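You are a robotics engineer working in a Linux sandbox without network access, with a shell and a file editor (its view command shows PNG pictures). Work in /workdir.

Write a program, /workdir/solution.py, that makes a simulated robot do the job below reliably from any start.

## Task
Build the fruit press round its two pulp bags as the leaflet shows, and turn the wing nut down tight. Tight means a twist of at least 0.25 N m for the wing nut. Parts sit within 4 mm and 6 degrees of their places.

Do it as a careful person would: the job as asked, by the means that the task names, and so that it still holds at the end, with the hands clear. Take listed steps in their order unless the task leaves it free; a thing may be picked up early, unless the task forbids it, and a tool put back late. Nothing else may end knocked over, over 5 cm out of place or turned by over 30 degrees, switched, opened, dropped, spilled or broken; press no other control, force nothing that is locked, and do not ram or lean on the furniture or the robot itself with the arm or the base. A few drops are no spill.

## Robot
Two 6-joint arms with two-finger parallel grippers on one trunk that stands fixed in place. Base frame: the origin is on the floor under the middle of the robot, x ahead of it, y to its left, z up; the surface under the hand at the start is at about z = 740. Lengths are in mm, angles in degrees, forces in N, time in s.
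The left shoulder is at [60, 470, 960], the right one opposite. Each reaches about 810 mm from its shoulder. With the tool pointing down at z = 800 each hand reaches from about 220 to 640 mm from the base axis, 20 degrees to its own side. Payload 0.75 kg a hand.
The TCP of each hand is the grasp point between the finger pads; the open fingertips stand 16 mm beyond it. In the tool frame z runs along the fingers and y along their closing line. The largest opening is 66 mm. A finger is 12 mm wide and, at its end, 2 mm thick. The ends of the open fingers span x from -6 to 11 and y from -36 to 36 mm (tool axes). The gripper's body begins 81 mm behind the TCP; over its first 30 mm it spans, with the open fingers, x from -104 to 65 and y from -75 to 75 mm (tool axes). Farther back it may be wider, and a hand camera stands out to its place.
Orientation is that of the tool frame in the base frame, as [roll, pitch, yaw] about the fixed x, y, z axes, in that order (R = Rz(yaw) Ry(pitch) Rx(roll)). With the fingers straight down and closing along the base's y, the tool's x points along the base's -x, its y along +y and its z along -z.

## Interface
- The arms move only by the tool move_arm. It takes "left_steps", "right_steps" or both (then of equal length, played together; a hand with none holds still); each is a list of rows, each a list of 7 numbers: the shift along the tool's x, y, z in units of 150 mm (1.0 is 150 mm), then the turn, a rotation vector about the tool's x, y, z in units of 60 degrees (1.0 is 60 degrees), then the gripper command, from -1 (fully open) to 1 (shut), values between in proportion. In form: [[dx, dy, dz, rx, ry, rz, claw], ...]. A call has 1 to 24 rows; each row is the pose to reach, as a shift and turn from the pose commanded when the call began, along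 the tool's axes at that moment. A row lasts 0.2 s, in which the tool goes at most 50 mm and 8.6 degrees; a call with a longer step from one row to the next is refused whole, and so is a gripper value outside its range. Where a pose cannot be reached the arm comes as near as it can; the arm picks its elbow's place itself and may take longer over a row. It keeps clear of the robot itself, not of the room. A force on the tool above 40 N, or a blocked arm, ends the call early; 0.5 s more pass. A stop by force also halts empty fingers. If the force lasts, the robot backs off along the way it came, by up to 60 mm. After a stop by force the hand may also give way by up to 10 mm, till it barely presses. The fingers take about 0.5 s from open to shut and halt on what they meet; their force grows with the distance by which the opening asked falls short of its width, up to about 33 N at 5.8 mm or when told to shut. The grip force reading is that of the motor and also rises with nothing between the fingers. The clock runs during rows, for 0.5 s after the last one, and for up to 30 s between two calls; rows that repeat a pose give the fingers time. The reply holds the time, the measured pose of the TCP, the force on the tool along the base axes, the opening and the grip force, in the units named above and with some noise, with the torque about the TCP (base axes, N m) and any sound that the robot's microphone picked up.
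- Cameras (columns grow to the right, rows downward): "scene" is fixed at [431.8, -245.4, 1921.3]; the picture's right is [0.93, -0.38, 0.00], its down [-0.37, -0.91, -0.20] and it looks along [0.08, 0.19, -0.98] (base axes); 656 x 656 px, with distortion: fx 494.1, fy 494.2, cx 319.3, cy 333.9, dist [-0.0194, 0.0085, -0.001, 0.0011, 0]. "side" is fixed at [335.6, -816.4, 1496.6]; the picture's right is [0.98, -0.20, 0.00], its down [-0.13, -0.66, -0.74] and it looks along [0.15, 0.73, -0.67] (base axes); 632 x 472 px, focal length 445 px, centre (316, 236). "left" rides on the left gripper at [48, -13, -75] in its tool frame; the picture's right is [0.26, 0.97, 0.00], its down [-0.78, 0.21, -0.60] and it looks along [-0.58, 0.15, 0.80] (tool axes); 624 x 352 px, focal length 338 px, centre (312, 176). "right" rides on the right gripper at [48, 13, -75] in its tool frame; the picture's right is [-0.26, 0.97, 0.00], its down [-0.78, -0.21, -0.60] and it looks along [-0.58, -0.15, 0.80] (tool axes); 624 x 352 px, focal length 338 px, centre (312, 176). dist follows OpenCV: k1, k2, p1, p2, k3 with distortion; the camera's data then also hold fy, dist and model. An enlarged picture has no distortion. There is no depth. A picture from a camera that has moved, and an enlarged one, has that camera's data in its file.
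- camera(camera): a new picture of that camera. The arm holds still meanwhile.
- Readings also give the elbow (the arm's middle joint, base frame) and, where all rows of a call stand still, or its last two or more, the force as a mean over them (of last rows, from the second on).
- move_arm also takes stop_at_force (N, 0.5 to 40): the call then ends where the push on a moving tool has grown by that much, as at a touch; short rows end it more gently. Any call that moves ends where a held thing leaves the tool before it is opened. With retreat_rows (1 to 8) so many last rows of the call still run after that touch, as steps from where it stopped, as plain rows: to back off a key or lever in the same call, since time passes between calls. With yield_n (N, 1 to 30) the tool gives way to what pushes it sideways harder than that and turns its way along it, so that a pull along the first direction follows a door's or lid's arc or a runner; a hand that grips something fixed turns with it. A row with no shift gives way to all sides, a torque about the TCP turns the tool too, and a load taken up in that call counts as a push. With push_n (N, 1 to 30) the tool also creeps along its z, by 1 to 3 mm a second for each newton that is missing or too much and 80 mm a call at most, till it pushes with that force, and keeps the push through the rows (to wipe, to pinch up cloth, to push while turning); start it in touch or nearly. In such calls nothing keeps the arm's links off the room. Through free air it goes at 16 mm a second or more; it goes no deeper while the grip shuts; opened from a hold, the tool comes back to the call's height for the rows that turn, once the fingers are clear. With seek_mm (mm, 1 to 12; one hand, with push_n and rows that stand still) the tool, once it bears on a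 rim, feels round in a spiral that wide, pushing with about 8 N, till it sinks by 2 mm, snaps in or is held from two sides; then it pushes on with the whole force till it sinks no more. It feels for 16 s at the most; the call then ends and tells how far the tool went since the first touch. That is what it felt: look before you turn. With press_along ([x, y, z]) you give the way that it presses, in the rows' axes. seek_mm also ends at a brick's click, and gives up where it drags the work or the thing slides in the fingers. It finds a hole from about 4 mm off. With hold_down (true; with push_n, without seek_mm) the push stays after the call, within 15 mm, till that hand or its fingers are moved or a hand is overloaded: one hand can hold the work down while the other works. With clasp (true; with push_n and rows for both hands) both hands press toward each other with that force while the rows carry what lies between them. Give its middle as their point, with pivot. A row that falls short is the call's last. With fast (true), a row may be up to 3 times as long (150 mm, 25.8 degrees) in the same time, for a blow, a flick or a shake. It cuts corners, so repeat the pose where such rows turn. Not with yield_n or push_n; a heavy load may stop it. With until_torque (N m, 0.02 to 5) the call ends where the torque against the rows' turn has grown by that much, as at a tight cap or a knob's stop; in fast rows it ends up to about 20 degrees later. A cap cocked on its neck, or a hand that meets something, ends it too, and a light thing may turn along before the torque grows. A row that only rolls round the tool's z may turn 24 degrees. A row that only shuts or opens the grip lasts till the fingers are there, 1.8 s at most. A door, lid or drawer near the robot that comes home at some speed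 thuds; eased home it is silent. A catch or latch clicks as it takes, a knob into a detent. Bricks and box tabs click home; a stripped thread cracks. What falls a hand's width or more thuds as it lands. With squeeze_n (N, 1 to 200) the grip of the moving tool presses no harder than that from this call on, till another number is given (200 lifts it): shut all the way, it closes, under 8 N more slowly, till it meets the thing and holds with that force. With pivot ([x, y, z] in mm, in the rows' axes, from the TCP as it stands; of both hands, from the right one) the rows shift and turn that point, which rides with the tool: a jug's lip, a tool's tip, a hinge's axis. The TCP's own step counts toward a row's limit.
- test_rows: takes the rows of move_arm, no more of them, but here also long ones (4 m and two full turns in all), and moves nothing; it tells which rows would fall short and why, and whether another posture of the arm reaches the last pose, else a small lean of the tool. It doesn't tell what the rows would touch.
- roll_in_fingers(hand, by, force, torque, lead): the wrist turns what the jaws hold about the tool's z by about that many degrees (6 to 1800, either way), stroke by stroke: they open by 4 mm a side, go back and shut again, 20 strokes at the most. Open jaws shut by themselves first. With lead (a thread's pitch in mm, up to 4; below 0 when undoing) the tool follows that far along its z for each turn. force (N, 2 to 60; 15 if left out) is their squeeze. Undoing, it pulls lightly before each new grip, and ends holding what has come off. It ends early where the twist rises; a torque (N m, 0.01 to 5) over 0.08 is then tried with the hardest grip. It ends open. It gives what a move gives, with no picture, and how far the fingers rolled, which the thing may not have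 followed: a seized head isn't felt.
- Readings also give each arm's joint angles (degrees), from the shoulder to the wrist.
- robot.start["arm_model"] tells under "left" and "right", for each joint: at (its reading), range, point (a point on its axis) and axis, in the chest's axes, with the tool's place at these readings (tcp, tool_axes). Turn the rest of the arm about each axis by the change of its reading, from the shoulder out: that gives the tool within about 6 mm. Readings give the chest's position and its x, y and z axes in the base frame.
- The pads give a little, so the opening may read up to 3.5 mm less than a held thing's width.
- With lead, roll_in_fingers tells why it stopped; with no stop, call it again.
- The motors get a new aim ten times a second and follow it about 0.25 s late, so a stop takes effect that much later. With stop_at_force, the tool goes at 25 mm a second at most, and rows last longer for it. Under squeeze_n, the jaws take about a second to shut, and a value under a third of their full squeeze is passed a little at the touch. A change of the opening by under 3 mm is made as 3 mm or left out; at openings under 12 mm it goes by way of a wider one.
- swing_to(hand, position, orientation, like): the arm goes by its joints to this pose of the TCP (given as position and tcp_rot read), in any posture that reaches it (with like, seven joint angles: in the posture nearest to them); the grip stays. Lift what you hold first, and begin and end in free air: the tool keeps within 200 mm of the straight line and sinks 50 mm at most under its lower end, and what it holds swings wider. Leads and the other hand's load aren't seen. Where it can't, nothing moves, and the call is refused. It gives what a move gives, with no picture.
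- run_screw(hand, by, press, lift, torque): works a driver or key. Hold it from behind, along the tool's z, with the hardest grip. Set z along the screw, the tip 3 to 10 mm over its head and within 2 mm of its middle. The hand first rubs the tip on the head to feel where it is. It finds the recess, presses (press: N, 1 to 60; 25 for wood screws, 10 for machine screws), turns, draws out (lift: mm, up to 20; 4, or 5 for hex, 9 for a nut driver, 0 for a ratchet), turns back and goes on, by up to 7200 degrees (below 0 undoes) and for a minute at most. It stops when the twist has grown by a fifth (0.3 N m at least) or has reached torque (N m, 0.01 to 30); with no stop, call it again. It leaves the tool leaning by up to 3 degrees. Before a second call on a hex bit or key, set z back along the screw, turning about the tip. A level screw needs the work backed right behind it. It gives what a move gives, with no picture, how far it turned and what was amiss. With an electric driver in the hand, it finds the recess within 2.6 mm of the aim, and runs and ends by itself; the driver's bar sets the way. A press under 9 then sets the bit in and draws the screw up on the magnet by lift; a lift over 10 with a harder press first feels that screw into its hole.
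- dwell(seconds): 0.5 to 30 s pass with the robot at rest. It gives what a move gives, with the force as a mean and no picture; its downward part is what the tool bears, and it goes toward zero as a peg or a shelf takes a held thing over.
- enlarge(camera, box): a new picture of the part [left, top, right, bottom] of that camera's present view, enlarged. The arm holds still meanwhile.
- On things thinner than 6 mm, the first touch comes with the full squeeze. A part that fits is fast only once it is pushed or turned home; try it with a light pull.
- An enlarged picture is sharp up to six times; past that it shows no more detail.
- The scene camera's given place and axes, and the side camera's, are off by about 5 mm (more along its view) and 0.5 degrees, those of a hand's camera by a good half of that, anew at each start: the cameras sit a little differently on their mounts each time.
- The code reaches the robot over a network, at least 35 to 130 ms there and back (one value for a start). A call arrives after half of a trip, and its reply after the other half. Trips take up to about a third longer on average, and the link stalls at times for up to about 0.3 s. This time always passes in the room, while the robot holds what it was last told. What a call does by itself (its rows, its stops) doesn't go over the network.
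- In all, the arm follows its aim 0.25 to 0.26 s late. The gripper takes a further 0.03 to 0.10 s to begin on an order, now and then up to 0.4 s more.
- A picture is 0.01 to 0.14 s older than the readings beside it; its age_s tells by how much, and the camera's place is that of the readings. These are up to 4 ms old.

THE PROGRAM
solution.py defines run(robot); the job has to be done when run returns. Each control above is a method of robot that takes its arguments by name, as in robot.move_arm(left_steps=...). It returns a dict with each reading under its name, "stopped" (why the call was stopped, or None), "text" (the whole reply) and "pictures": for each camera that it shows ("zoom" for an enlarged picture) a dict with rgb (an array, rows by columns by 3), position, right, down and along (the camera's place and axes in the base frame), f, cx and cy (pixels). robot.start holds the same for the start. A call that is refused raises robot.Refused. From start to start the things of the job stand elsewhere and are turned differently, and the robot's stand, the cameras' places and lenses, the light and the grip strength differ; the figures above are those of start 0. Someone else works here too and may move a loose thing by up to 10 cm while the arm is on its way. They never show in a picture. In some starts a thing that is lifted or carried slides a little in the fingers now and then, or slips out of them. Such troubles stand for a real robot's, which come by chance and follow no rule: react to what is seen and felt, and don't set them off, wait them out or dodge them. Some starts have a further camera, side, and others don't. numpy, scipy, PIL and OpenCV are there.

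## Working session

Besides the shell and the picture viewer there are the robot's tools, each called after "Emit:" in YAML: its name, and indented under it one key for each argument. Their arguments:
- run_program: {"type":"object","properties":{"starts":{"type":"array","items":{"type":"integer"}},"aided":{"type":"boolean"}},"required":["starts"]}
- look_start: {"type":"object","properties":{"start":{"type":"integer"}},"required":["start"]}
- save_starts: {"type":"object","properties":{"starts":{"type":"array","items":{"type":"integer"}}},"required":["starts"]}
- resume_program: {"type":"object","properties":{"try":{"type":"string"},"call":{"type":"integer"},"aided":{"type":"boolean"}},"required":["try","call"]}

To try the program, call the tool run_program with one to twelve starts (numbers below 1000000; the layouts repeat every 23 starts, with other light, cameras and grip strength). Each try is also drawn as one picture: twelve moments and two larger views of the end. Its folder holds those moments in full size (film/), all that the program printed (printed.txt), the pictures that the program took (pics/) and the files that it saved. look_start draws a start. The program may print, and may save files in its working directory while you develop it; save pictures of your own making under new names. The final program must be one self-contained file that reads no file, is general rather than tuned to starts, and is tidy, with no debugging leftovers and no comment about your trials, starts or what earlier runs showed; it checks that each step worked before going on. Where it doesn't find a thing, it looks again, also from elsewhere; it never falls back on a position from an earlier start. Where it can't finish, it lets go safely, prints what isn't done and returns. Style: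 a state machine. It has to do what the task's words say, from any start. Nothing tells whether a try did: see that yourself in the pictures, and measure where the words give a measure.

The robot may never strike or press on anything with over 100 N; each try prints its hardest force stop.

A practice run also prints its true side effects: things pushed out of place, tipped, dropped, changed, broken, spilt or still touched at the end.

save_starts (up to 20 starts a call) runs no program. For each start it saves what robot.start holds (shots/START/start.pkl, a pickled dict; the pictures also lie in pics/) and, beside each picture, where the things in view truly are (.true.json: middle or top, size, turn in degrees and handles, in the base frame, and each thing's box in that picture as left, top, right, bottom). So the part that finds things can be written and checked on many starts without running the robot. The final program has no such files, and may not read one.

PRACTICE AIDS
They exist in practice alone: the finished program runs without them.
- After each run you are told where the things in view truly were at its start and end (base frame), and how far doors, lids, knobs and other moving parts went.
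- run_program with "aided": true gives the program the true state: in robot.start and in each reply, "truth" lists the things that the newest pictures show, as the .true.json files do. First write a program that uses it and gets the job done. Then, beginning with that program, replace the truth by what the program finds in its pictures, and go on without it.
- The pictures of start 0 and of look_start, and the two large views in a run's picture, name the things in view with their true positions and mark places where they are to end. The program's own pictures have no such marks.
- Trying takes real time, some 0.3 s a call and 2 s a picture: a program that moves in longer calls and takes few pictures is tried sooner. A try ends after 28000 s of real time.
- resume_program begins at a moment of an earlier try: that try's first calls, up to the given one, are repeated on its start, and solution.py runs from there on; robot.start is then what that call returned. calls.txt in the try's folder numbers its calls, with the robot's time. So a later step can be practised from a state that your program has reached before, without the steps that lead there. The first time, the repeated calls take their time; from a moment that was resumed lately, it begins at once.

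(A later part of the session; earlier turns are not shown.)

```bash
cd /workdir; for s in 323 346 369 392 415; do echo == $s; W=170 ./st 31 $s | grep -v SURVEY; done
```

```text
== 323
64s c58 NUDGE side stave[111 296 758] left tip[108 224 757] dir[0.37,0.04,-0.93] stroke[2 40 0] to[114 336 757] score -12.1
140s c98 PICK stave[-6 426 813] left w10 pad[0 0 52] dir[0.88,-0.13,-0.46] q[-1 21 128 -18 -33 12] then None score 17.0 skew 0
162s c106 PRINT PICK: the stave is not where it was
189s c135 NUDGE side stave[111 301 757] left tip[107 229 757] dir[0.37,0.05,-0.93] stroke[2 40 0] to[113 341 757] score -20.1
267s c178 PICK stave[-41 428 812] left w10 pad[0 0 52] dir[0.89,0.0,-0.45] q[4 17 137 4 -38 0] then None score 17.0 skew 0
289s c186 PRINT PICK: the stave is not where it was
315s c215 NUDGE side stave[111 302 757] left tip[107 230 758] dir[0.37,0.05,-0.93] stroke[2 40 0] to[113 342 757] score -27.8
391s c255 NUDGE side stave[109 144 757] left tip[73 125 757] dir[0.56,-0.27,-0.78] stroke[40 -2 -0] to[142 148 745] score -16.3
474s c302 NUDGE top stave[134 140 744] left tip[131 190 757] dir[0.49,-0.23,-0.84] stroke[16 12 0] to[150 152 745] score -16.5
541s c343 NUDGE top stave[111 302 757] left tip[104 276 770] dir[0.37,0.05,-0.93] stroke[0 20 0] to[111 322 757] score -23.8
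603s c387 PICK stave[-40 428 813] left w10 pad[0 0 25] dir[0.8,0.02,-0.6] q[4 18 132 8 -24 -3] then None score 14.6 skew 0
622s c395 PRINT PICK: the stave is not where it was
627s c398 PRINT Not done: fit the stave,fit the stave,tighten the wing nut
== 346
73s c58 NUDGE side stave[111 296 757] left tip[108 224 757] dir[0.37,0.04,-0.93] stroke[2 40 0] to[114 336 757] score -12.5
150s c99 NUDGE side stave[111 301 758] left tip[108 229 757] dir[0.37,0.05,-0.93] stroke[2 40 0] to[113 341 757] score -19.7
224s c138 NUDGE side stave[111 301 759] left tip[108 229 757] dir[0.37,0.05,-0.93] stroke[2 40 0] to[113 341 757] score -27.5
297s c177 NUDGE top stave[109 144 757] left tip[91 95 769] dir[0.43,-0.45,-0.78] stroke[0 20 0] to[109 164 757] score -17.0
375s c218 PICK stave[109 150 759] left w30 pad[3 -0 41] dir[0.29,-0.43,-0.85] q[24 68 38 21 49 122] then right score 1.2 skew 39
414s c229 STOPPED row 3 (left hand): the held thing left the tool
414s c230 PRINT PICK: the stave does not come up: the left arm stopped: stopped in row 3 (left hand): the held thing left the tool
445s c257 PICK stave[111 169 757] left w30 pad[2 -0 23] dir[0.4,-0.49,-0.78] q[20 64 48 31 37 -46] then right score -3.0 skew 39
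471s c267 PRINT PICK: the left hand did not get hold of the stave
503s c295 NUDGE side stave[110 151 757] left tip[84 120 757] dir[0.56,-0.26,-0.78] stroke[38 13 0] to[140 166 752] score -16.1
564s c334 NUDGE side stave[111 301 759] left tip[108 229 757] dir[0.37,0.05,-0.93] stroke[2 40 0] to[113 341 757] score -35.6
631s c372 NUDGE top stave[144 160 745] left tip[140 212 757] dir[0.5,-0.22,-0.84] stroke[6 -19 0] to[150 141 745] score -17.1
677s c387 PRINT Not done: fit the stave,fit the stave,tighten the wing nut
== 369
65s c58 NUDGE side stave[111 296 757] left tip[108 224 757] dir[0.37,0.04,-0.93] stroke[2 40 0] to[114 336 757] score -11.9
141s c98 NUDGE side stave[109 144 757] left tip[73 125 757] dir[0.56,-0.27,-0.78] stroke[40 -2 -0] to[142 148 745] score -13.5
222s c141 NUDGE side stave[136 140 745] left tip[136 212 746] dir[0.54,-0.05,-0.84] stroke[-12 -38 -0] to[133 102 751] score -21.5
292s c184 PICK stave[-39 427 799] left w10 pad[-0 -8 52] dir[0.88,0.02,-0.48] q[5 20 133 8 -35 -4] then None score 16.2 skew 0
312s c192 PRINT PICK: the stave is not where it was
339s c221 NUDGE top stave[135 110 745] left tip[130 163 757] dir[0.42,-0.46,-0.78] stroke[12 38 0] to[147 148 745] score -21.2
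399s c262 PICK stave[-140 436 800] left w10 pad[0 0 25] dir[0.77,0.02,-0.64] q[4 10 151 6 -32 -3] then None score 15.8 skew 0
418s c270 PRINT PICK: the stave is not where it was
444s c299 NUDGE top stave[142 130 747] left tip[135 182 759] dir[0.62,-0.06,-0.78] stroke[12 38 0] to[154 168 745] score -19.3
483s c306 PRINT NUDGE: a pose is out of the left arm's reach
552s c363 NUDGE side stave[111 301 757] left tip[107 229 757] dir[0.37,0.05,-0.93] stroke[2 40 0] to[113 341 757] score -20.2
622s c402 PICK stave[-1 424 813] left w10 pad[0 0 42] dir[0.87,-0.12,-0.48] q[-0 22 127 -16 -31 8] then None score 17.0 skew 0
641s c410 PRINT PICK: the stave is not where it was
647s c413 PRINT Not done: fit the stave,fit the stave,tighten the wing nut
== 392
68s c58 NUDGE side stave[111 296 757] left tip[108 224 757] dir[0.37,0.04,-0.93] stroke[2 40 0] to[114 336 757] score -11.8
146s c100 NUDGE side stave[109 144 757] left tip[73 125 757] dir[0.56,-0.27,-0.78] stroke[40 -2 -0] to[142 148 745] score -16.1
226s c142 NUDGE top stave[135 141 745] left tip[134 191 757] dir[0.62,-0.06,-0.78] stroke[16 12 0] to[152 152 745] score -18.2
288s c184 NUDGE top stave[152 152 745] left tip[152 202 757] dir[0.57,-0.25,-0.78] stroke[-6 19 0] to[146 171 745] score -22.0
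365s c231 NUDGE side stave[146 161 745] left tip[146 233 746] dir[0.54,-0.03,-0.84] stroke[-12 -38 -0] to[142 123 745] score -20.0
441s c271 NUDGE side stave[145 132 744] left tip[136 204 746] dir[0.54,-0.05,-0.84] stroke[-9 -18 -0] to[142 115 745] score -18.3
518s c314 NUDGE top stave[144 116 745] left tip[137 168 758] dir[0.62,-0.07,-0.78] stroke[20 62 0] to[164 178 745] score -23.5
587s c357 NUDGE side stave[171 172 746] left tip[161 243 745] dir[0.51,-0.2,-0.84] stroke[-17 -36 -0] to[168 139 745] score -15.1
647s c397 PRINT CHOOSE: no stave can be taken
647s c397 PRINT Not done: fit the stave,fit the stave,tighten the wing nut
== 415
67s c58 NUDGE side stave[111 296 757] left tip[108 224 757] dir[0.37,0.04,-0.93] stroke[2 40 0] to[113 336 757] score -12.0
147s c101 NUDGE side stave[111 300 757] left tip[108 228 757] dir[0.37,0.05,-0.93] stroke[2 40 0] to[113 340 757] score -19.5
226s c142 NUDGE side stave[112 301 757] left tip[108 229 757] dir[0.37,0.05,-0.93] stroke[2 40 0] to[114 341 757] score -27.1
300s c181 NUDGE side stave[109 144 757] left tip[73 125 757] dir[0.56,-0.27,-0.78] stroke[40 -2 -0] to[142 148 745] score -13.4
382s c223 NUDGE side stave[112 301 757] left tip[108 229 757] dir[0.37,0.05,-0.93] stroke[2 40 0] to[113 341 757] score -35.2
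449s c262 NUDGE top stave[138 143 745] left tip[136 165 757] dir[0.56,-0.26,-0.78] stroke[12 38 0] to[151 181 745] score -19.7
522s c302 NUDGE side stave[151 172 745] left tip[147 244 745] dir[0.54,-0.02,-0.84] stroke[-10 -39 -0] to[148 135 745] score -20.3
597s c344 NUDGE top stave[110 277 757] left tip[103 251 769] dir[0.37,0.03,-0.93] stroke[-0 -40 0] to[110 237 757] score -22.1
654s c385 PICK stave[-38 -541 795] right w30 pad[0 0 52] dir[0.43,-0.47,-0.77] q[14 25 109 -61 42 36] then left score 11.9 skew 0
674s c391 PRINT PICK: the stave is not where it was
677s c392 PRINT Not done: fit the stave,fit the stave,tighten the wing nut
```

```bash
cd /workdir; for s in 316 339 362 314 303 317; do echo == $s; W=170 ./st 31 $s | grep -v SURVEY; done
```

```text
== 316
72s c58 NUDGE side stave[-44 140 757] left tip[-69 130 757] dir[0.15,-0.12,-0.98] stroke[20 -4 -0] to[-25 137 757] score 6.4
144s c96 PICK stave[-23 174 812] left w10 pad[0 -0 0] dir[0.42,-0.76,-0.5] q[26 35 112 -60 -37 31] then None score 23.0 skew 0
169s c104 PRINT PICK: the stave is not where it was
203s c133 NUDGE side stave[-25 143 757] left tip[-60 206 756] dir[0.0,-0.0,-1.0] stroke[-3 -40 -0] to[-17 111 757] score 7.3
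277s c173 PICK stave[-31 144 812] left w10 pad[0 -0 0] dir[0.52,-0.69,-0.51] q[34 34 113 -39 -30 21] then None score 23.0 skew 0
300s c181 PRINT PICK: the stave is not where it was
332s c210 NUDGE top stave[-13 104 757] left tip[-43 145 769] dir[0.18,-0.07,-0.98] stroke[-32 -24 0] to[-45 81 757] score 5.3
412s c251 NUDGE side stave[-23 98 758] left tip[-21 139 758] dir[0.28,-0.25,-0.93] stroke[-31 -25 -0] to[-45 77 757] score 7.1
496s c294 PICK stave[-39 98 757] left w30 pad[3 0 -43] dir[-0.12,-0.32,-0.94] q[33 59 52 19 66 94] then right score 8.5 skew 39
532s c303 PRINT PICK: the left hand did not get hold of the stave
609s c362 PICK stave[-39 98 757] left w30 pad[2 0 -44] dir[-0.23,-0.61,-0.76] q[27 61 54 42 67 -103] then right score 7.7 skew 39
646s c372 PRINT PICK: the left hand did not get hold of the stave
676s c400 NUDGE side stave[-41 96 757] left tip[22 131 757] dir[0.04,-0.37,-0.93] stroke[-122 -26 -0] to[-140 47 757] score 3.2
721s c420 PRINT Not done: fit the stave,fit the stave,tighten the wing nut
== 339
72s c58 NUDGE side stave[-44 140 757] left tip[-69 130 757] dir[0.15,-0.12,-0.98] stroke[20 -4 -0] to[-25 137 757] score 6.5
143s c96 PICK stave[1 279 812] left w10 pad[0 0 -0] dir[0.73,0.3,-0.62] q[43 35 106 -82 46 -50] then None score 7.0 skew 0
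173s c107 PRINT PICK: the left hand did not get hold of the stave
208s c135 NUDGE side stave[-27 140 756] left tip[-61 204 756] dir[0.0,-0.0,-1.0] stroke[-3 -40 -0] to[-19 109 757] score 7.8
279s c173 PICK stave[3 280 812] left w10 pad[0 0 0] dir[0.87,0.38,-0.31] q[47 43 106 -101 64 150] then None score 6.9 skew 0
301s c182 PRINT PICK: the left hand did not get hold of the stave
331s c209 NUDGE top stave[-17 101 757] left tip[-31 118 769] dir[-0.04,-0.19,-0.98] stroke[-40 0 0] to[-57 101 757] score 4.6
403s c250 NUDGE side stave[-35 105 756] left tip[-15 124 756] dir[-0.12,-0.53,-0.84] stroke[-39 -7 -0] to[-73 97 757] score 5.9
481s c291 NUDGE side stave[-55 93 759] left tip[-107 63 760] dir[0.67,0.18,-0.72] stroke[10 39 0] to[-42 112 757] score 6.2
559s c331 NUDGE side stave[-52 117 757] left tip[-61 91 757] dir[0.09,-0.17,-0.98] stroke[32 25 0] to[-22 142 757] score 7.1
625s c374 PICK stave[-62 171 812] left w10 pad[0 0 42] dir[0.82,-0.28,-0.49] q[50 25 123 -134 35 -20] then None score 16.7 skew 0
647s c384 PRINT PICK: the left hand did not get hold of the stave
654s c386 PRINT Not done: fit the stave,fit the stave,tighten the wing nut
== 362
70s c58 NUDGE side stave[-44 140 757] left tip[-30 178 757] dir[-0.28,-0.47,-0.84] stroke[-38 -53 -0] to[-70 89 757] score 7.0
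153s c101 PICK stave[-186 49 756] right w30 pad[3 -0 42] dir[-0.09,0.07,-0.99] q[59 47 73 -172 -59 -4] then None score 9.8 skew 0
174s c109 PRINT PICK: the stave lies otherwise than it seemed
211s c139 PICK stave[-187 49 757] right w30 pad[3 -0 25] dir[-0.14,0.08,-0.99] q[58 53 61 11 66 -6] then left score 6.6 skew 0
227s c151 HAND_OVER stave[-137 93 920] left w10 pad[0 0 -52] dir[0.49,-0.84,-0.22] q[38 17 130 147 48 95] then None score 4.8 skew 0
249s c170 PUT [55 18 852] drop 2 q[33 47 68 91 38 72] score 4.9
281s c198 NUDGE side stave[-94 104 758] left tip[-119 136 757] dir[0.33,0.44,-0.84] stroke[-19 -35 -0] to[-107 78 757] score 8.8
352s c239 PICK stave[-106 78 757] left w30 pad[3 0 -53] dir[0.33,0.09,-0.94] q[63 46 78 -27 54 91] then right score 10.6 skew 0
370s c253 HAND_OVER stave[-137 -47 920] right w10 pad[0 0 42] dir[-0.47,0.85,-0.23] q[25 44 76 77 88 -42] then None score 4.8 skew 0
387s c270 PUT [55 -18 852] drop 2 q[33 50 43 28 58 -42] score 4.4
424s c303 PRINT Not done: tighten the wing nut
== 314
69s c58 NUDGE top stave[20 131 757] left tip[18 132 769] dir[-0.02,-0.19,-0.98] stroke[-95 0 0] to[-75 131 757] score 5.2
147s c101 PICK stave[-67 134 762] left w30 pad[0 0 52] dir[0.26,0.04,-0.96] q[53 38 91 -20 43 73] then right score 12.0 skew 0
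176s c114 HAND_OVER stave[-139 -34 1000] right w30 pad[0 -0 -52] dir[-0.06,0.94,0.33] q[30 30 106 119 86 -111] then None score 4.7 skew 0
201s c135 PUT [55 18 852] drop 2 q[53 45 75 63 -38 -54] score 3.9
236s c165 NUDGE top stave[131 180 751] left tip[129 153 764] dir[0.61,0.13,-0.78] stroke[0 20 0] to[132 200 751] score -26.0
310s c214 NUDGE side stave[129 180 751] left tip[129 108 751] dir[0.36,-0.41,-0.84] stroke[0 95 0] to[129 275 745] score -13.2
385s c255 PICK stave[128 282 751] left w30 pad[3 0 -43] dir[0.05,-0.66,-0.75] q[3 66 47 45 67 -74] then right score -0.7 skew 29
425s c268 EXAMINE stave 
433s c275 EXAMINED moved [0.5 0 -1 1 0.3 -1.3] pad [0.6 -0.1 -40.1]
433s c275 HAND_OVER stave[-184 -34 1000] right w10 pad[-0 0 52] dir[0.71,0.61,-0.36] q[70 -3 136 -127 31 -70] then None score 4.8 skew 0
462s c295 PUT [55 -18 852] drop 2 q[35 46 50 27 50 -51] score 4.7
532s c357 PRINT Not done: tighten the wing nut
== 303
73s c58 NUDGE side stave[-223 131 753] left tip[-224 59 752] dir[-0.27,-0.26,-0.93] stroke[-27 91 0] to[-229 218 754] score 8.3
160s c103 PICK stave[-253 228 744] left w30 pad[0 0 -42] dir[-0.18,-0.33,-0.93] q[32 24 133 41 32 33] then right score 2.3 skew 41
195s c117 EXAMINE stave 
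202s c124 EXAMINED moved [0 0.7 0.6 1.9 1.4 0.1] pad [-1.1 -0.9 -59.1]
202s c124 HAND_OVER stave[-185 28 920] right w30 pad[0 0 52] dir[-0.48,0.86,-0.15] q[36 34 105 98 77 134] then None score 4.7 skew 0
226s c141 PUT [55 18 852] drop 2 q[49 44 78 70 -38 -46] score 3.7
265s c169 PRINT CHOOSE: no stave can be taken
351s c229 PRINT CHOOSE: no stave can be taken
424s c285 PRINT CHOOSE: no stave can be taken
500s c341 PRINT CHOOSE: no stave can be taken
577s c397 PRINT CHOOSE: no stave can be taken
650s c453 PRINT CHOOSE: no stave can be taken
723s c509 PRINT CHOOSE: no stave can be taken
802s c565 PRINT CHOOSE: no stave can be taken
878s c621 PRINT CHOOSE: no stave can be taken
878s c621 PRINT Not done: fit the stave,tighten the wing nut
== 317
70s c58 NUDGE side stave[77 101 763] left tip[7 121 769] dir[0.18,-0.05,-0.98] stroke[40 1 0] to[114 94 763] score -10.5
154s c101 NUDGE top stave[109 87 759] left tip[67 108 783] dir[0.6,-0.16,-0.78] stroke[16 12 0] to[125 99 759] score -4.8
238s c144 NUDGE side stave[121 98 759] left tip[57 132 770] dir[0.36,-0.09,-0.93] stroke[18 -9 -0] to[139 89 759] score -2.5
302s c183 PRINT CHOOSE: no stave can be taken
388s c239 NUDGE top stave[135 89 757] left tip[91 109 777] dir[0.45,-0.3,-0.84] stroke[12 -16 0] to[147 73 753] score -14.0
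457s c279 NUDGE top stave[103 141 757] left tip[54 121 769] dir[0.37,-0.08,-0.93] stroke[20 0 0] to[123 141 756] score -22.6
527s c326 NUDGE side stave[112 142 758] left tip[45 115 759] dir[0.37,-0.07,-0.93] stroke[20 -4 -0] to[128 144 758] score -15.3
562s c331 PRINT NUDGE: the stave lies otherwise than it seemed
630s c389 NUDGE top stave[111 142 757] left tip[63 122 769] dir[0.37,-0.07,-0.93] stroke[16 12 0] to[128 154 755] score -30.3
707s c431 NUDGE top stave[123 150 753] left tip[78 132 773] dir[0.37,-0.07,-0.93] stroke[19 6 0] to[142 156 753] score -29.6
744s c438 PRINT NUDGE: a pose is out of the left arm's reach
749s c439 PRINT Not done: fit the stave,fit the stave,tighten the wing nut
```

```bash
cd /workdir; cat src/35_finder.py; cat src/60_cell.py
```

```text
# ---------------------------------------------------------------- finding the parts

def on_bench(points):
    return (points[..., 0] > -262) & (points[..., 0] < 300) & (np.abs(points[..., 1]) < 560)


def grounded(part):
    """The part resting on the ground, if it seems to float just above it."""
    points = apply(part.pose, part.kind.dots)
    gap = (points[:, 2] - np.where(MAT_COLUMN.distance(points) < -5, MAT, TABLE)).min()
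    return Part(part.kind, shift(-gap * (0 < gap < 5) * Z) @ part.pose, part.quality)


def mat_edge(point):
    """The outward direction of the mat's nearest edge, and how far beyond that edge a point is."""
    outward = heading(np.arange(0, 360, 90))
    beyond = outward @ point - (MAT_OUTLINE @ outward[:, :2].T).max(0)
    return outward[beyond.argmax()], beyond.max()


def settled(kind, T):
    """How a part comes to lie from the pose T with only the bench under it: level, or leaning on the mat's edge."""
    ups = np.vstack([np.eye(3), -np.eye(3)]) @ T[:3, :3].T
    up = ups[(ups[:, 2] / np.tile(np.ptp(kind.corners, axis=0), 2)).argmax()]
    R = Rotation.align_vectors([Z], [up])[0].as_matrix() @ T[:3, :3]
    level = pose(R, [*T[:2, 3], MAT - (kind.corners @ R[2]).min()])
    outward, beyond = mat_edge(T[:3, 3])
    if beyond <= 0 or MAT_COLUMN.distance(apply(level, kind.dots), 1).min() > -1:
        return shift((beyond > 0) * (TABLE - MAT) * Z) @ level
    hinge = np.append(T[:2, 3], MAT) - beyond * outward
    poses = shift(hinge) @ turn(np.cross(Z, outward), np.arange(0, 60, 0.5)) @ shift(-hinge) @ level
    return poses[(apply(poses, kind.corners)[..., 2].min(1) < TABLE).argmax()]


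def lookalikes(part):
    """Poses in which a stave at the mat's edge would look much the same from above."""
    outward, beyond = mat_edge(part.middle)
    if part.kind is not STAVE or not -12 < beyond < 30 or part.middle[2] > MAT + 16:
        return np.zeros((0, 4, 4))
    poses = np.array([settled(STAVE, shift((far - beyond) * outward) @ part.pose)
                      for far in (-5, 2, 7, 14, 26) if abs(far - beyond) < 15])
    poses[:, :2, 3] = part.middle[:2]
    return poses


def fit_part(kind, T, views, cover, sigmas=(3, 3, 3, 5, 5, 4), coarse=(4, 3, 2), count=200):
    views = [view for view in views if view.inside(view.project(T[:3, 3]), -60)]
    fit = Fit(kind.edges, T, views, shift(T[:3, 3]), spread(sigmas), cover, kind.core)
    return fit.solve(coarse, count=count, keep=2)


def tinted(part, views, cover):
    """The share of a part's faces that show its colour."""
    points, normals = apply(part.pose, part.kind.points), part.kind.normals @ part.pose[:3, :3].T
    cover, matches = cover + part.solids.grown(-1), [[False]]
    for view in views:
        good = ((unit(view.eye - points) * normals).sum(1) > 0.3) & view.inside(view.project(points))
        good[good] = ~(view.cover + cover).hide(points[good], view.eye)
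        matches.append(part.kind.matches(view, points[good]))
    return np.concatenate(matches).mean()


class Finder:
    """Explains the edges in an overhead view and some close views by parts, one after the other."""
    SURE, LIKELY = 0.58, 0.46

    def __init__(self, top, views, built):
        self.top, self.views, self.parts = top, [top, *views], []
        self.built, self.solids, self.doubtful = bodies(built), Solids(), []
        self.claimed = [np.zeros(view.size[::-1], np.uint8) for view in self.views]
        self.claim(BENCH_EDGES + OTHER_EDGES, self.built)
        for part in built:
            self.accept(part)

    def claim(self, edges, cover):
        for view, mask in zip(self.views, self.claimed):
            shown = edges[view.shown(edges, (RACK_SOLID + cover).grown(-1))]
            ends = view.project(shown.points[:, None] + shown.halves[:, None] * [[1], [-1]])
            cv2.polylines(mask, ends.round().astype(np.int32), False, 1, 3)

    def accept(self, part):
        self.parts.append(part)
        self.solids += part.solids
        self.claim(part.edges, self.solids)

    def lacking(self, kind):
        return kind.count - sum(part.kind is kind for part in self.parts)

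    def oddness(self, kind, poses):
        """By how many mm a part would sink into the ground, float, or lean out over what it rests on."""
        points = apply(poses, kind.outline)
        gaps = (BENCH + self.solids).distance(points, 30)
        lowest = np.maximum(gaps.min(-1, keepdims=True), 0)
        reach = np.where((gaps < lowest + 6)[..., None], (points - poses[..., None, :3, 3]) @ AROUND[::2].T, -60).max(-2)
        return (np.maximum(-GROUND.distance(points, 0).min(-1) - 1, 0) + 0.5 * np.maximum(lowest[..., 0] - 1, 0)
                + 0.7 * np.maximum(-reach.min(-1) - 4, 0))

    def guesses(self, kind, most):
        """Likely poses of a kind of part among the edges that nothing explains yet, the best first."""
        views = [view.without(mask) for view, mask in zip(self.views, self.claimed)]
        top, random = views[0], np.random.default_rng(most)
        edges = kind.edges[random.permutation(len(kind.edges))[:70]]
        results = []
        for order, rest in enumerate(kind.rests):
            alike = (angle_between(kind.twins[:, :3, :3] @ rest[2, :3], rest[2, :3]) < 1).sum()
            poses = turn(Z, np.arange(0, 360 / alike, 7.5)) @ rest
            if rest[2, 3] > MAT + 55:
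                found = top.scan(kind.edges, poses, 300, level=1, tile=64)
                scatter, heights, tries = [2, 2, 0, 1.5, 1.5, 9], [0, -12], 4 * most
            else:
                found = top.scan(kind.edges, poses, 300)
                scatter, heights, tries = [1.5, 1.5, 0, 7, 7, 3], [0, -12, 0, -5, 10, -12, -3, 24, 5, 16], most
            plausible = (T for T in found[on_bench(found[:, :3, 3])]
                         if kind.matches(top, apply(T, kind.points[::6])).mean() > 0.3
                         and self.solids.hide(apply(T, kind.points[::6]), top.eye).mean() < 0.7)
            for T in itertools.islice(plausible, tries):
                ray = (top.eye - T[:3, 3]) / (top.eye - T[:3, 3])[2]
                change = random.normal(size=(120, 6)) * scatter * (random.random((120, 6)) < 0.45)
                change[:10] = 0
                change[:, :3] += np.outer(np.resize(heights, 120), ray)
                trials = shift(T[:3, 3]) @ motion(change) @ pose(T[:3, :3])
                support, count = np.sum([view.rate(edges, trials, 3, True) for view in views
                                         if view is top or view.sees(T[:3, 3], self.parts[0].solids)], axis=0)
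                score = support / (count + 15) - 0.012 * self.oddness(kind, trials) - 0.01 * order
                results.append((score.max(), trials[score.argmax()]))
        return [T for _, T in sorted(results, key=lambda result: -result[0])]

    def judge(self, part):
        """How well a part explains edges that nothing else does; zero if it cannot be there."""
        cover = RACK_SOLID + self.solids
        if ((GROUND + self.solids).distance(part.points, 0).clip(-6, -2).mean() < -2.25
                or (RACK_SOLID.distance(part.points, 0) < -3).mean() > 0.3 or tinted(part, self.views, cover) < 0.55):
            return 0.0
        edges, support, count = part.edges, 0.0, 5.0 + len(self.views) / 1.5
        for view, mask in zip(self.views, self.claimed):
            shown = edges[view.shown(edges, cover + part.core)]
            if len(shown):
                u, v = view.project(shown.points).round().astype(int).T
                weight = 1 - 0.9 * mask[v, u]
                support, count = support + weight @ view.probe(shown, 0.7)[2], count + weight.sum()
        return support / count / part.kind.contrast - 0.01 * self.oddness(part.kind, part.pose)

    def witnesses(self, part):
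        """How many of the close views have a part in sight."""
        return sum(view.sees(part.middle, self.built) for view in self.views[1:])

    def unmoved(self, part, cover):
        """Whether the overhead view agrees with a part as it lay before."""
        shown = part.edges[self.top.shown(part.edges, RACK_SOLID + self.built + cover + part.core)]
        return len(shown) < 10 or self.top.probe(shown, 1.5)[2].mean() > 0.5

    def consider(self, kind, T, *scope):
        """Fits a part from a rough pose, and accepts it or keeps it in mind."""
        def fit(start, *scope):
            part = Part(kind, fit_part(kind, start, self.views, RACK_SOLID + self.solids, *scope).pose)
            part.quality = self.judge(part)
            return part

        part = fit(T, *scope)
        if part.quality > 0.35:
            part = max([part, *(fit(other, (3, 3, 1.5, 3, 3, 3)) for other in lookalikes(part))], key=lambda part: part.quality)
        sure = part.quality > self.SURE and self.witnesses(part) > 0
        (self.accept if sure else self.doubtful.append)(part)
        return sure

    def seek(self, kind, most, patience):
        for T in self.guesses(kind, most):
            if not self.lacking(kind) or patience <= 0:
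                break
            if self.solids.grown(3).hide(apply(T, kind.points[::4]), self.top.eye).mean() < 0.75:
                patience -= not self.consider(kind, T)

    def find(self, hints):
        """All the loose parts that show. Hints are parts as they lay before; for those that the close views
        do not show, the overhead view has to do."""
        first = len(self.parts)
        for part in sorted(hints, key=lambda part: -part.quality):
            if self.lacking(part.kind):
                if part.quality and self.witnesses(part) < 2 and self.unmoved(part, bodies(set(hints) - {part})):
                    self.accept(part)
                else:
                    self.consider(part.kind, part.pose, (1.5, 1.5, 1, 1.5, 1.5, 2))
        for most, kind in itertools.product((6, 12, 24), KINDS):
            if self.lacking(kind):
                self.seek(kind, most + 2 * self.lacking(kind), most // 2 + self.lacking(kind))
                for part in sorted(self.doubtful, key=lambda part: (part.kind is not kind, -part.quality))[:3]:
                    if part.kind is kind and self.lacking(kind) and most > 6:
                        self.doubtful.remove(part)
                        self.consider(kind, part.pose, (7, 7, 7, 11, 11, 9), (7, 5, 3, 2), 720)
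        while self.doubtful:
            for part in self.doubtful:
                part.quality = self.judge(part) if self.lacking(part.kind) else 0
            self.doubtful = sorted((part for part in self.doubtful if part.quality > self.LIKELY),
                                   key=lambda part: part.quality)
            if self.doubtful:
                self.accept(self.doubtful.pop())
        return [grounded(part) for part in self.parts[first:]]


# ---------------------------------------------------------------- the bench as the robot knows it

# Where the left camera looks at the bench from, and at what (base frame); the right one mirrors it.
LOOKOUTS = np.array([
    [(400, 170, 1090), (540, 20, 800)], [(500, 270, 1050), (540, 50, 790)], [(300, 120, 1030), (470, 40, 780)],
    [(400, 290, 1050), (370, 100, 755)], [(330, 260, 1050), (400, 420, 755)], [(470, 330, 1050), (610, 450, 755)],
    [(540, 400, 1030), (630, 220, 755)]], float)
UNKNOWN = Solids.box((-300, 400), (-620, 620), (TABLE, 890))
CLEAR_FIT = 0.5


class Cell:
    """The two arms, the scene camera, and the parts that lie loose or are built in, the base first."""

    def __init__(self, robot):
        self.robot, self.arms = robot, [Arm(robot, hand) for hand in HANDS]
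        self.loose, self.built, self.stands = [], [Part(BASE, np.eye(4))], RACK_SOLID
        self.scene = self.close_up = None

    @property
    def press(self):
        return self.built[0].pose

    @property
    def cover(self):
        return RACK_SOLID + bodies(self.built)

    def other(self, arm):
        return self.arms[arm is self.arms[0]]

    def obstacles(self, but=None):
        return self.stands + bodies(part for part in self.loose + self.built if part is not but)

    # Moving

    def go(self, arm, q, extra=Solids()):
        """Swings an arm to the readings q, clear of everything; tells whether there was a way."""
        other = self.other(arm)
        extra = extra + other.solids() + (other.held.solids if other.load else Solids())
        stops = route(arm, q, self.obstacles() + GROUND + extra)
        if stops:
            arm.swing(*stops)
        return stops is not None

    def park(self, arm, extra=Solids()):
        if not arm.parked and not self.go(arm, PARKED, extra):
            raise Trouble(f"the {arm.hand} arm has no way back")

    def travel(self, arm, q, later=(), extra=Solids()):
        """Swings an arm to the readings q; parks the other if it is in the way of this or of later postures."""
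        other = self.other(arm)
        if arm.room(np.array([q, *later]), other.solids()).min() < 25 or not self.go(arm, q, extra):
            self.park(other, extra)
            if not self.go(arm, q, extra):
                raise Trouble(f"the {arm.hand} arm finds no way to its work")

    # Looking

    def zoom(self, point, half, cover=Solids()):
        """An enlarged view from the scene camera that reaches half mm to each side of a point."""
        whole = self.robot.start["pictures"]["scene"]
        local = apply(inv(self.scene), point[None])[0] / [1, 1, whole["f"]]
        half, size = half / local[2], np.array(whole["rgb"].shape[1::-1])
        middle = np.clip(local[:2] / local[2] + (whole["cx"], whole["cy"]), half, size - half)
        picture = self.robot.enlarge(camera="scene", box=[*map(float, middle - half), *map(float, middle + half)])
        view = View.of(picture["pictures"]["zoom"], self.scene, cover)
        view.doubt = spread([0.6, 0.6, 1.5, 0.03, 0.03, 0.1])
        return view

    def find_press(self):
        """Clears the view and sets up the world frame, at first or after the mat has been pushed."""
        for arm in self.arms:
            arm.swing(PARKED)
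        height, width = self.robot.start["pictures"]["scene"]["rgb"].shape[:2]
        picture = self.robot.enlarge(camera="scene", box=[0, 0, width, height])["pictures"]["zoom"]
        base, press = find_kit(picture), self.press
        self.scene, self.stands = base @ camera_pose(picture), RACK_SOLID + FURNITURE + TRUNK.at(base)
        self.close_up = None
        for part in self.built:
            part.pose = inv(press) @ part.pose
        for arm in self.arms:
            arm.calibration = Calibration(arm.hand, arm.calibration.given_mount, base)

    def overhead(self):
        tiles = [self.zoom(np.array([x, y, MAT]), 205) for y in (-420, -140, 140, 420) for x in (-130, 120)]
        top = View.overhead(tiles, (-300, 290), (-640, 640))
        before, top.doubt = top.T, spread([12, 12, 8, 0.5, 0.5, 0.6])
        if not locate_camera(top, self.built):
            self.scene = None
            raise Trouble("the scene camera does not show the press clearly")
        self.scene = top.T @ inv(before) @ self.scene
        return top

    def press_zoom(self, cover):
        """An enlarged view of the press. The first places that view for good; later ones follow the press
        if it has been pushed."""
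        view = self.zoom(890 * Z, 140, cover)
        if not self.close_up:
            locate_camera(view, self.built)
            self.close_up = view.T, view.doubt
        view.T, view.doubt = self.close_up[0], np.zeros((6, 6))
        for sigma, coarse in ((1.5, (3, 2)), (18, (16, 10, 6, 3, 2))):
            fit = Fit(BASE.edges, self.press, [view], self.press, spread([sigma, sigma, 0.01, 0.01, 0.01, sigma / 2]),
                      bodies(self.built[1:]), BASE.core).solve(coarse, count=240, keep=2)
            if fit.count < 40 or fit.quality > 0.7:
                break
        if fit.count >= 40 and fit.quality > 0.7 and np.linalg.norm(fit.d) > 0.7:
            push = fit.pose @ inv(self.press)
            for part in self.built:
                part.pose = push @ part.pose
        view.doubt = self.close_up[1]
        return view

    def look_round(self, arm, lookouts):
        """Views of the bench from near some lookouts; each calibrates the arm further."""
        views, missed = [], []
        near = np.array(list(itertools.product((0, -35, -70), (0, 35, -35), (0, -30))), float)
        for eye, target in lookouts:
            q = viewpoint(arm, eye + near, target, lambda place: -np.linalg.norm(place - eye) / 25, self.obstacles() + UNKNOWN)
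            if q is not None and self.go(arm, q, UNKNOWN):
                arm.glide(arm.calibration.tool(q) @ shift(4 * Z))
                views.append(arm.picture())
                missed += [views[-1]] * (not arm.calibrate(views[-1], self.built))
        self.park(arm, UNKNOWN)
        for view in missed:
            arm.calibrate(view, self.built)
        if len(arm.calibration.sightings) < 3:
            raise Trouble(f"the {arm.hand} camera does not show the press clearly")
        return views

    def survey(self, offset, sought=None):
        """Finds the loose parts anew, all over the bench or round where a sought part was; offset shifts the lookouts."""
        for arm in self.arms:
            self.park(arm)
            arm.aim_afresh(PARKED)
        if self.close_up:
            self.press_zoom(Solids())
        top = self.overhead()
        if not self.close_up:
            self.press_zoom(Solids())
        lookouts = np.array([apply(arm.calibration.base, (LOOKOUTS + [offset, 0 * offset]) * [1, SIDE[arm.hand], 1])
                             for arm in self.arms])
        wanted = np.ones(lookouts.shape[:2], bool)
        if sought:
            self.loose += [sought] * (sought not in self.loose)
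            eyes, targets, spot = lookouts[:, :, 0], lookouts[:, :, 1], sought.middle
            cost = angle_between(targets - eyes, spot - eyes) + np.linalg.norm(spot - eyes, axis=2) / 10
            wanted = cost <= np.sort(cost, None)[3]
            targets += (spot - targets) * 0.6
        views = [view for arm, some, chosen in zip(self.arms, lookouts, wanted) for view in self.look_round(arm, some[chosen])]
        self.loose = Finder(top, views, self.built).find(self.loose)

    def lacks(self, kind):
        return sum(part.kind is kind for part in self.loose + self.built) < kind.count

    def watch(self, arm, points, cover, keep_off, extra=Solids()):
        """Brings an arm's camera to where it sees most of some points, well clear of keep_off."""
        target, elevations = points.mean(0), np.radians([25, 40, 55, 70])
        ways = (AROUND[:, None] * np.cos(elevations)[:, None] + np.outer(np.sin(elevations), Z)).reshape(-1, 3)

        def worth(eye):
            return (12 * (1 - cover.hide(points, eye).mean()) - np.linalg.norm(eye - target) / 40
                    - 4 * abs(unit(eye - target)[2] - 0.7))

        q = viewpoint(arm, target + np.vstack([200 * ways, 260 * ways, 330 * ways]), target, worth,
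                      self.obstacles() + keep_off + extra, 1.5)
        if q is not None:
            arm.set_jaws(FULL_OPENING)
            if self.go(arm, q, extra):
                arm.glide(arm.calibration.tool(q) @ shift(3 * Z))

    def press_views(self, load=Solids()):
        """Views of the press from all cameras that face it, placed by the fixed things in them."""
        views = [self.press_zoom(Solids.union(arm.solids() for arm in self.arms).grown(2) + load)]
        views[0].cover = Solids.union(arm.solids() for arm in self.arms).grown(2)
        for arm in self.arms:
            camera = arm.tool @ arm.calibration.mount
            if angle_between(camera[:3, 2], 900 * Z - camera[:3, 3]) < 75 and not arm.parked:
                views.append(arm.picture(self.other(arm).solids()))
                arm.calibrate(views[-1], self.built, load)
        return views

    def measure(self, part, views, frame, sigmas, wide, cover, others=()):
        """The part as the views show it. Beforehand it is known to within sigmas along a frame's axes;
        if it does not show there, it is sought at some other poses and within wide."""
        def fit(start, scatter, coarse, count):
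            fit = Fit(part.kind.edges, start, views, frame, spread(scatter), cover, part.kind.core).solve(coarse, count=count)
            return Part(part.kind, fit.pose, fit.quality / part.kind.contrast)

        best = fit(part.pose, sigmas, (4, 3, 2), 240)
        for search in [*((T, sigmas, (4, 3, 2), 240) for T in others), (part.pose, wide, (10, 6, 4, 3, 2), 960)]:
            if best.quality < 0.68:
                seen = fit(*search)
                best = seen if seen.quality > best.quality + (0.09 if best.quality > CLEAR_FIT else 0.03) else best
        return best
```

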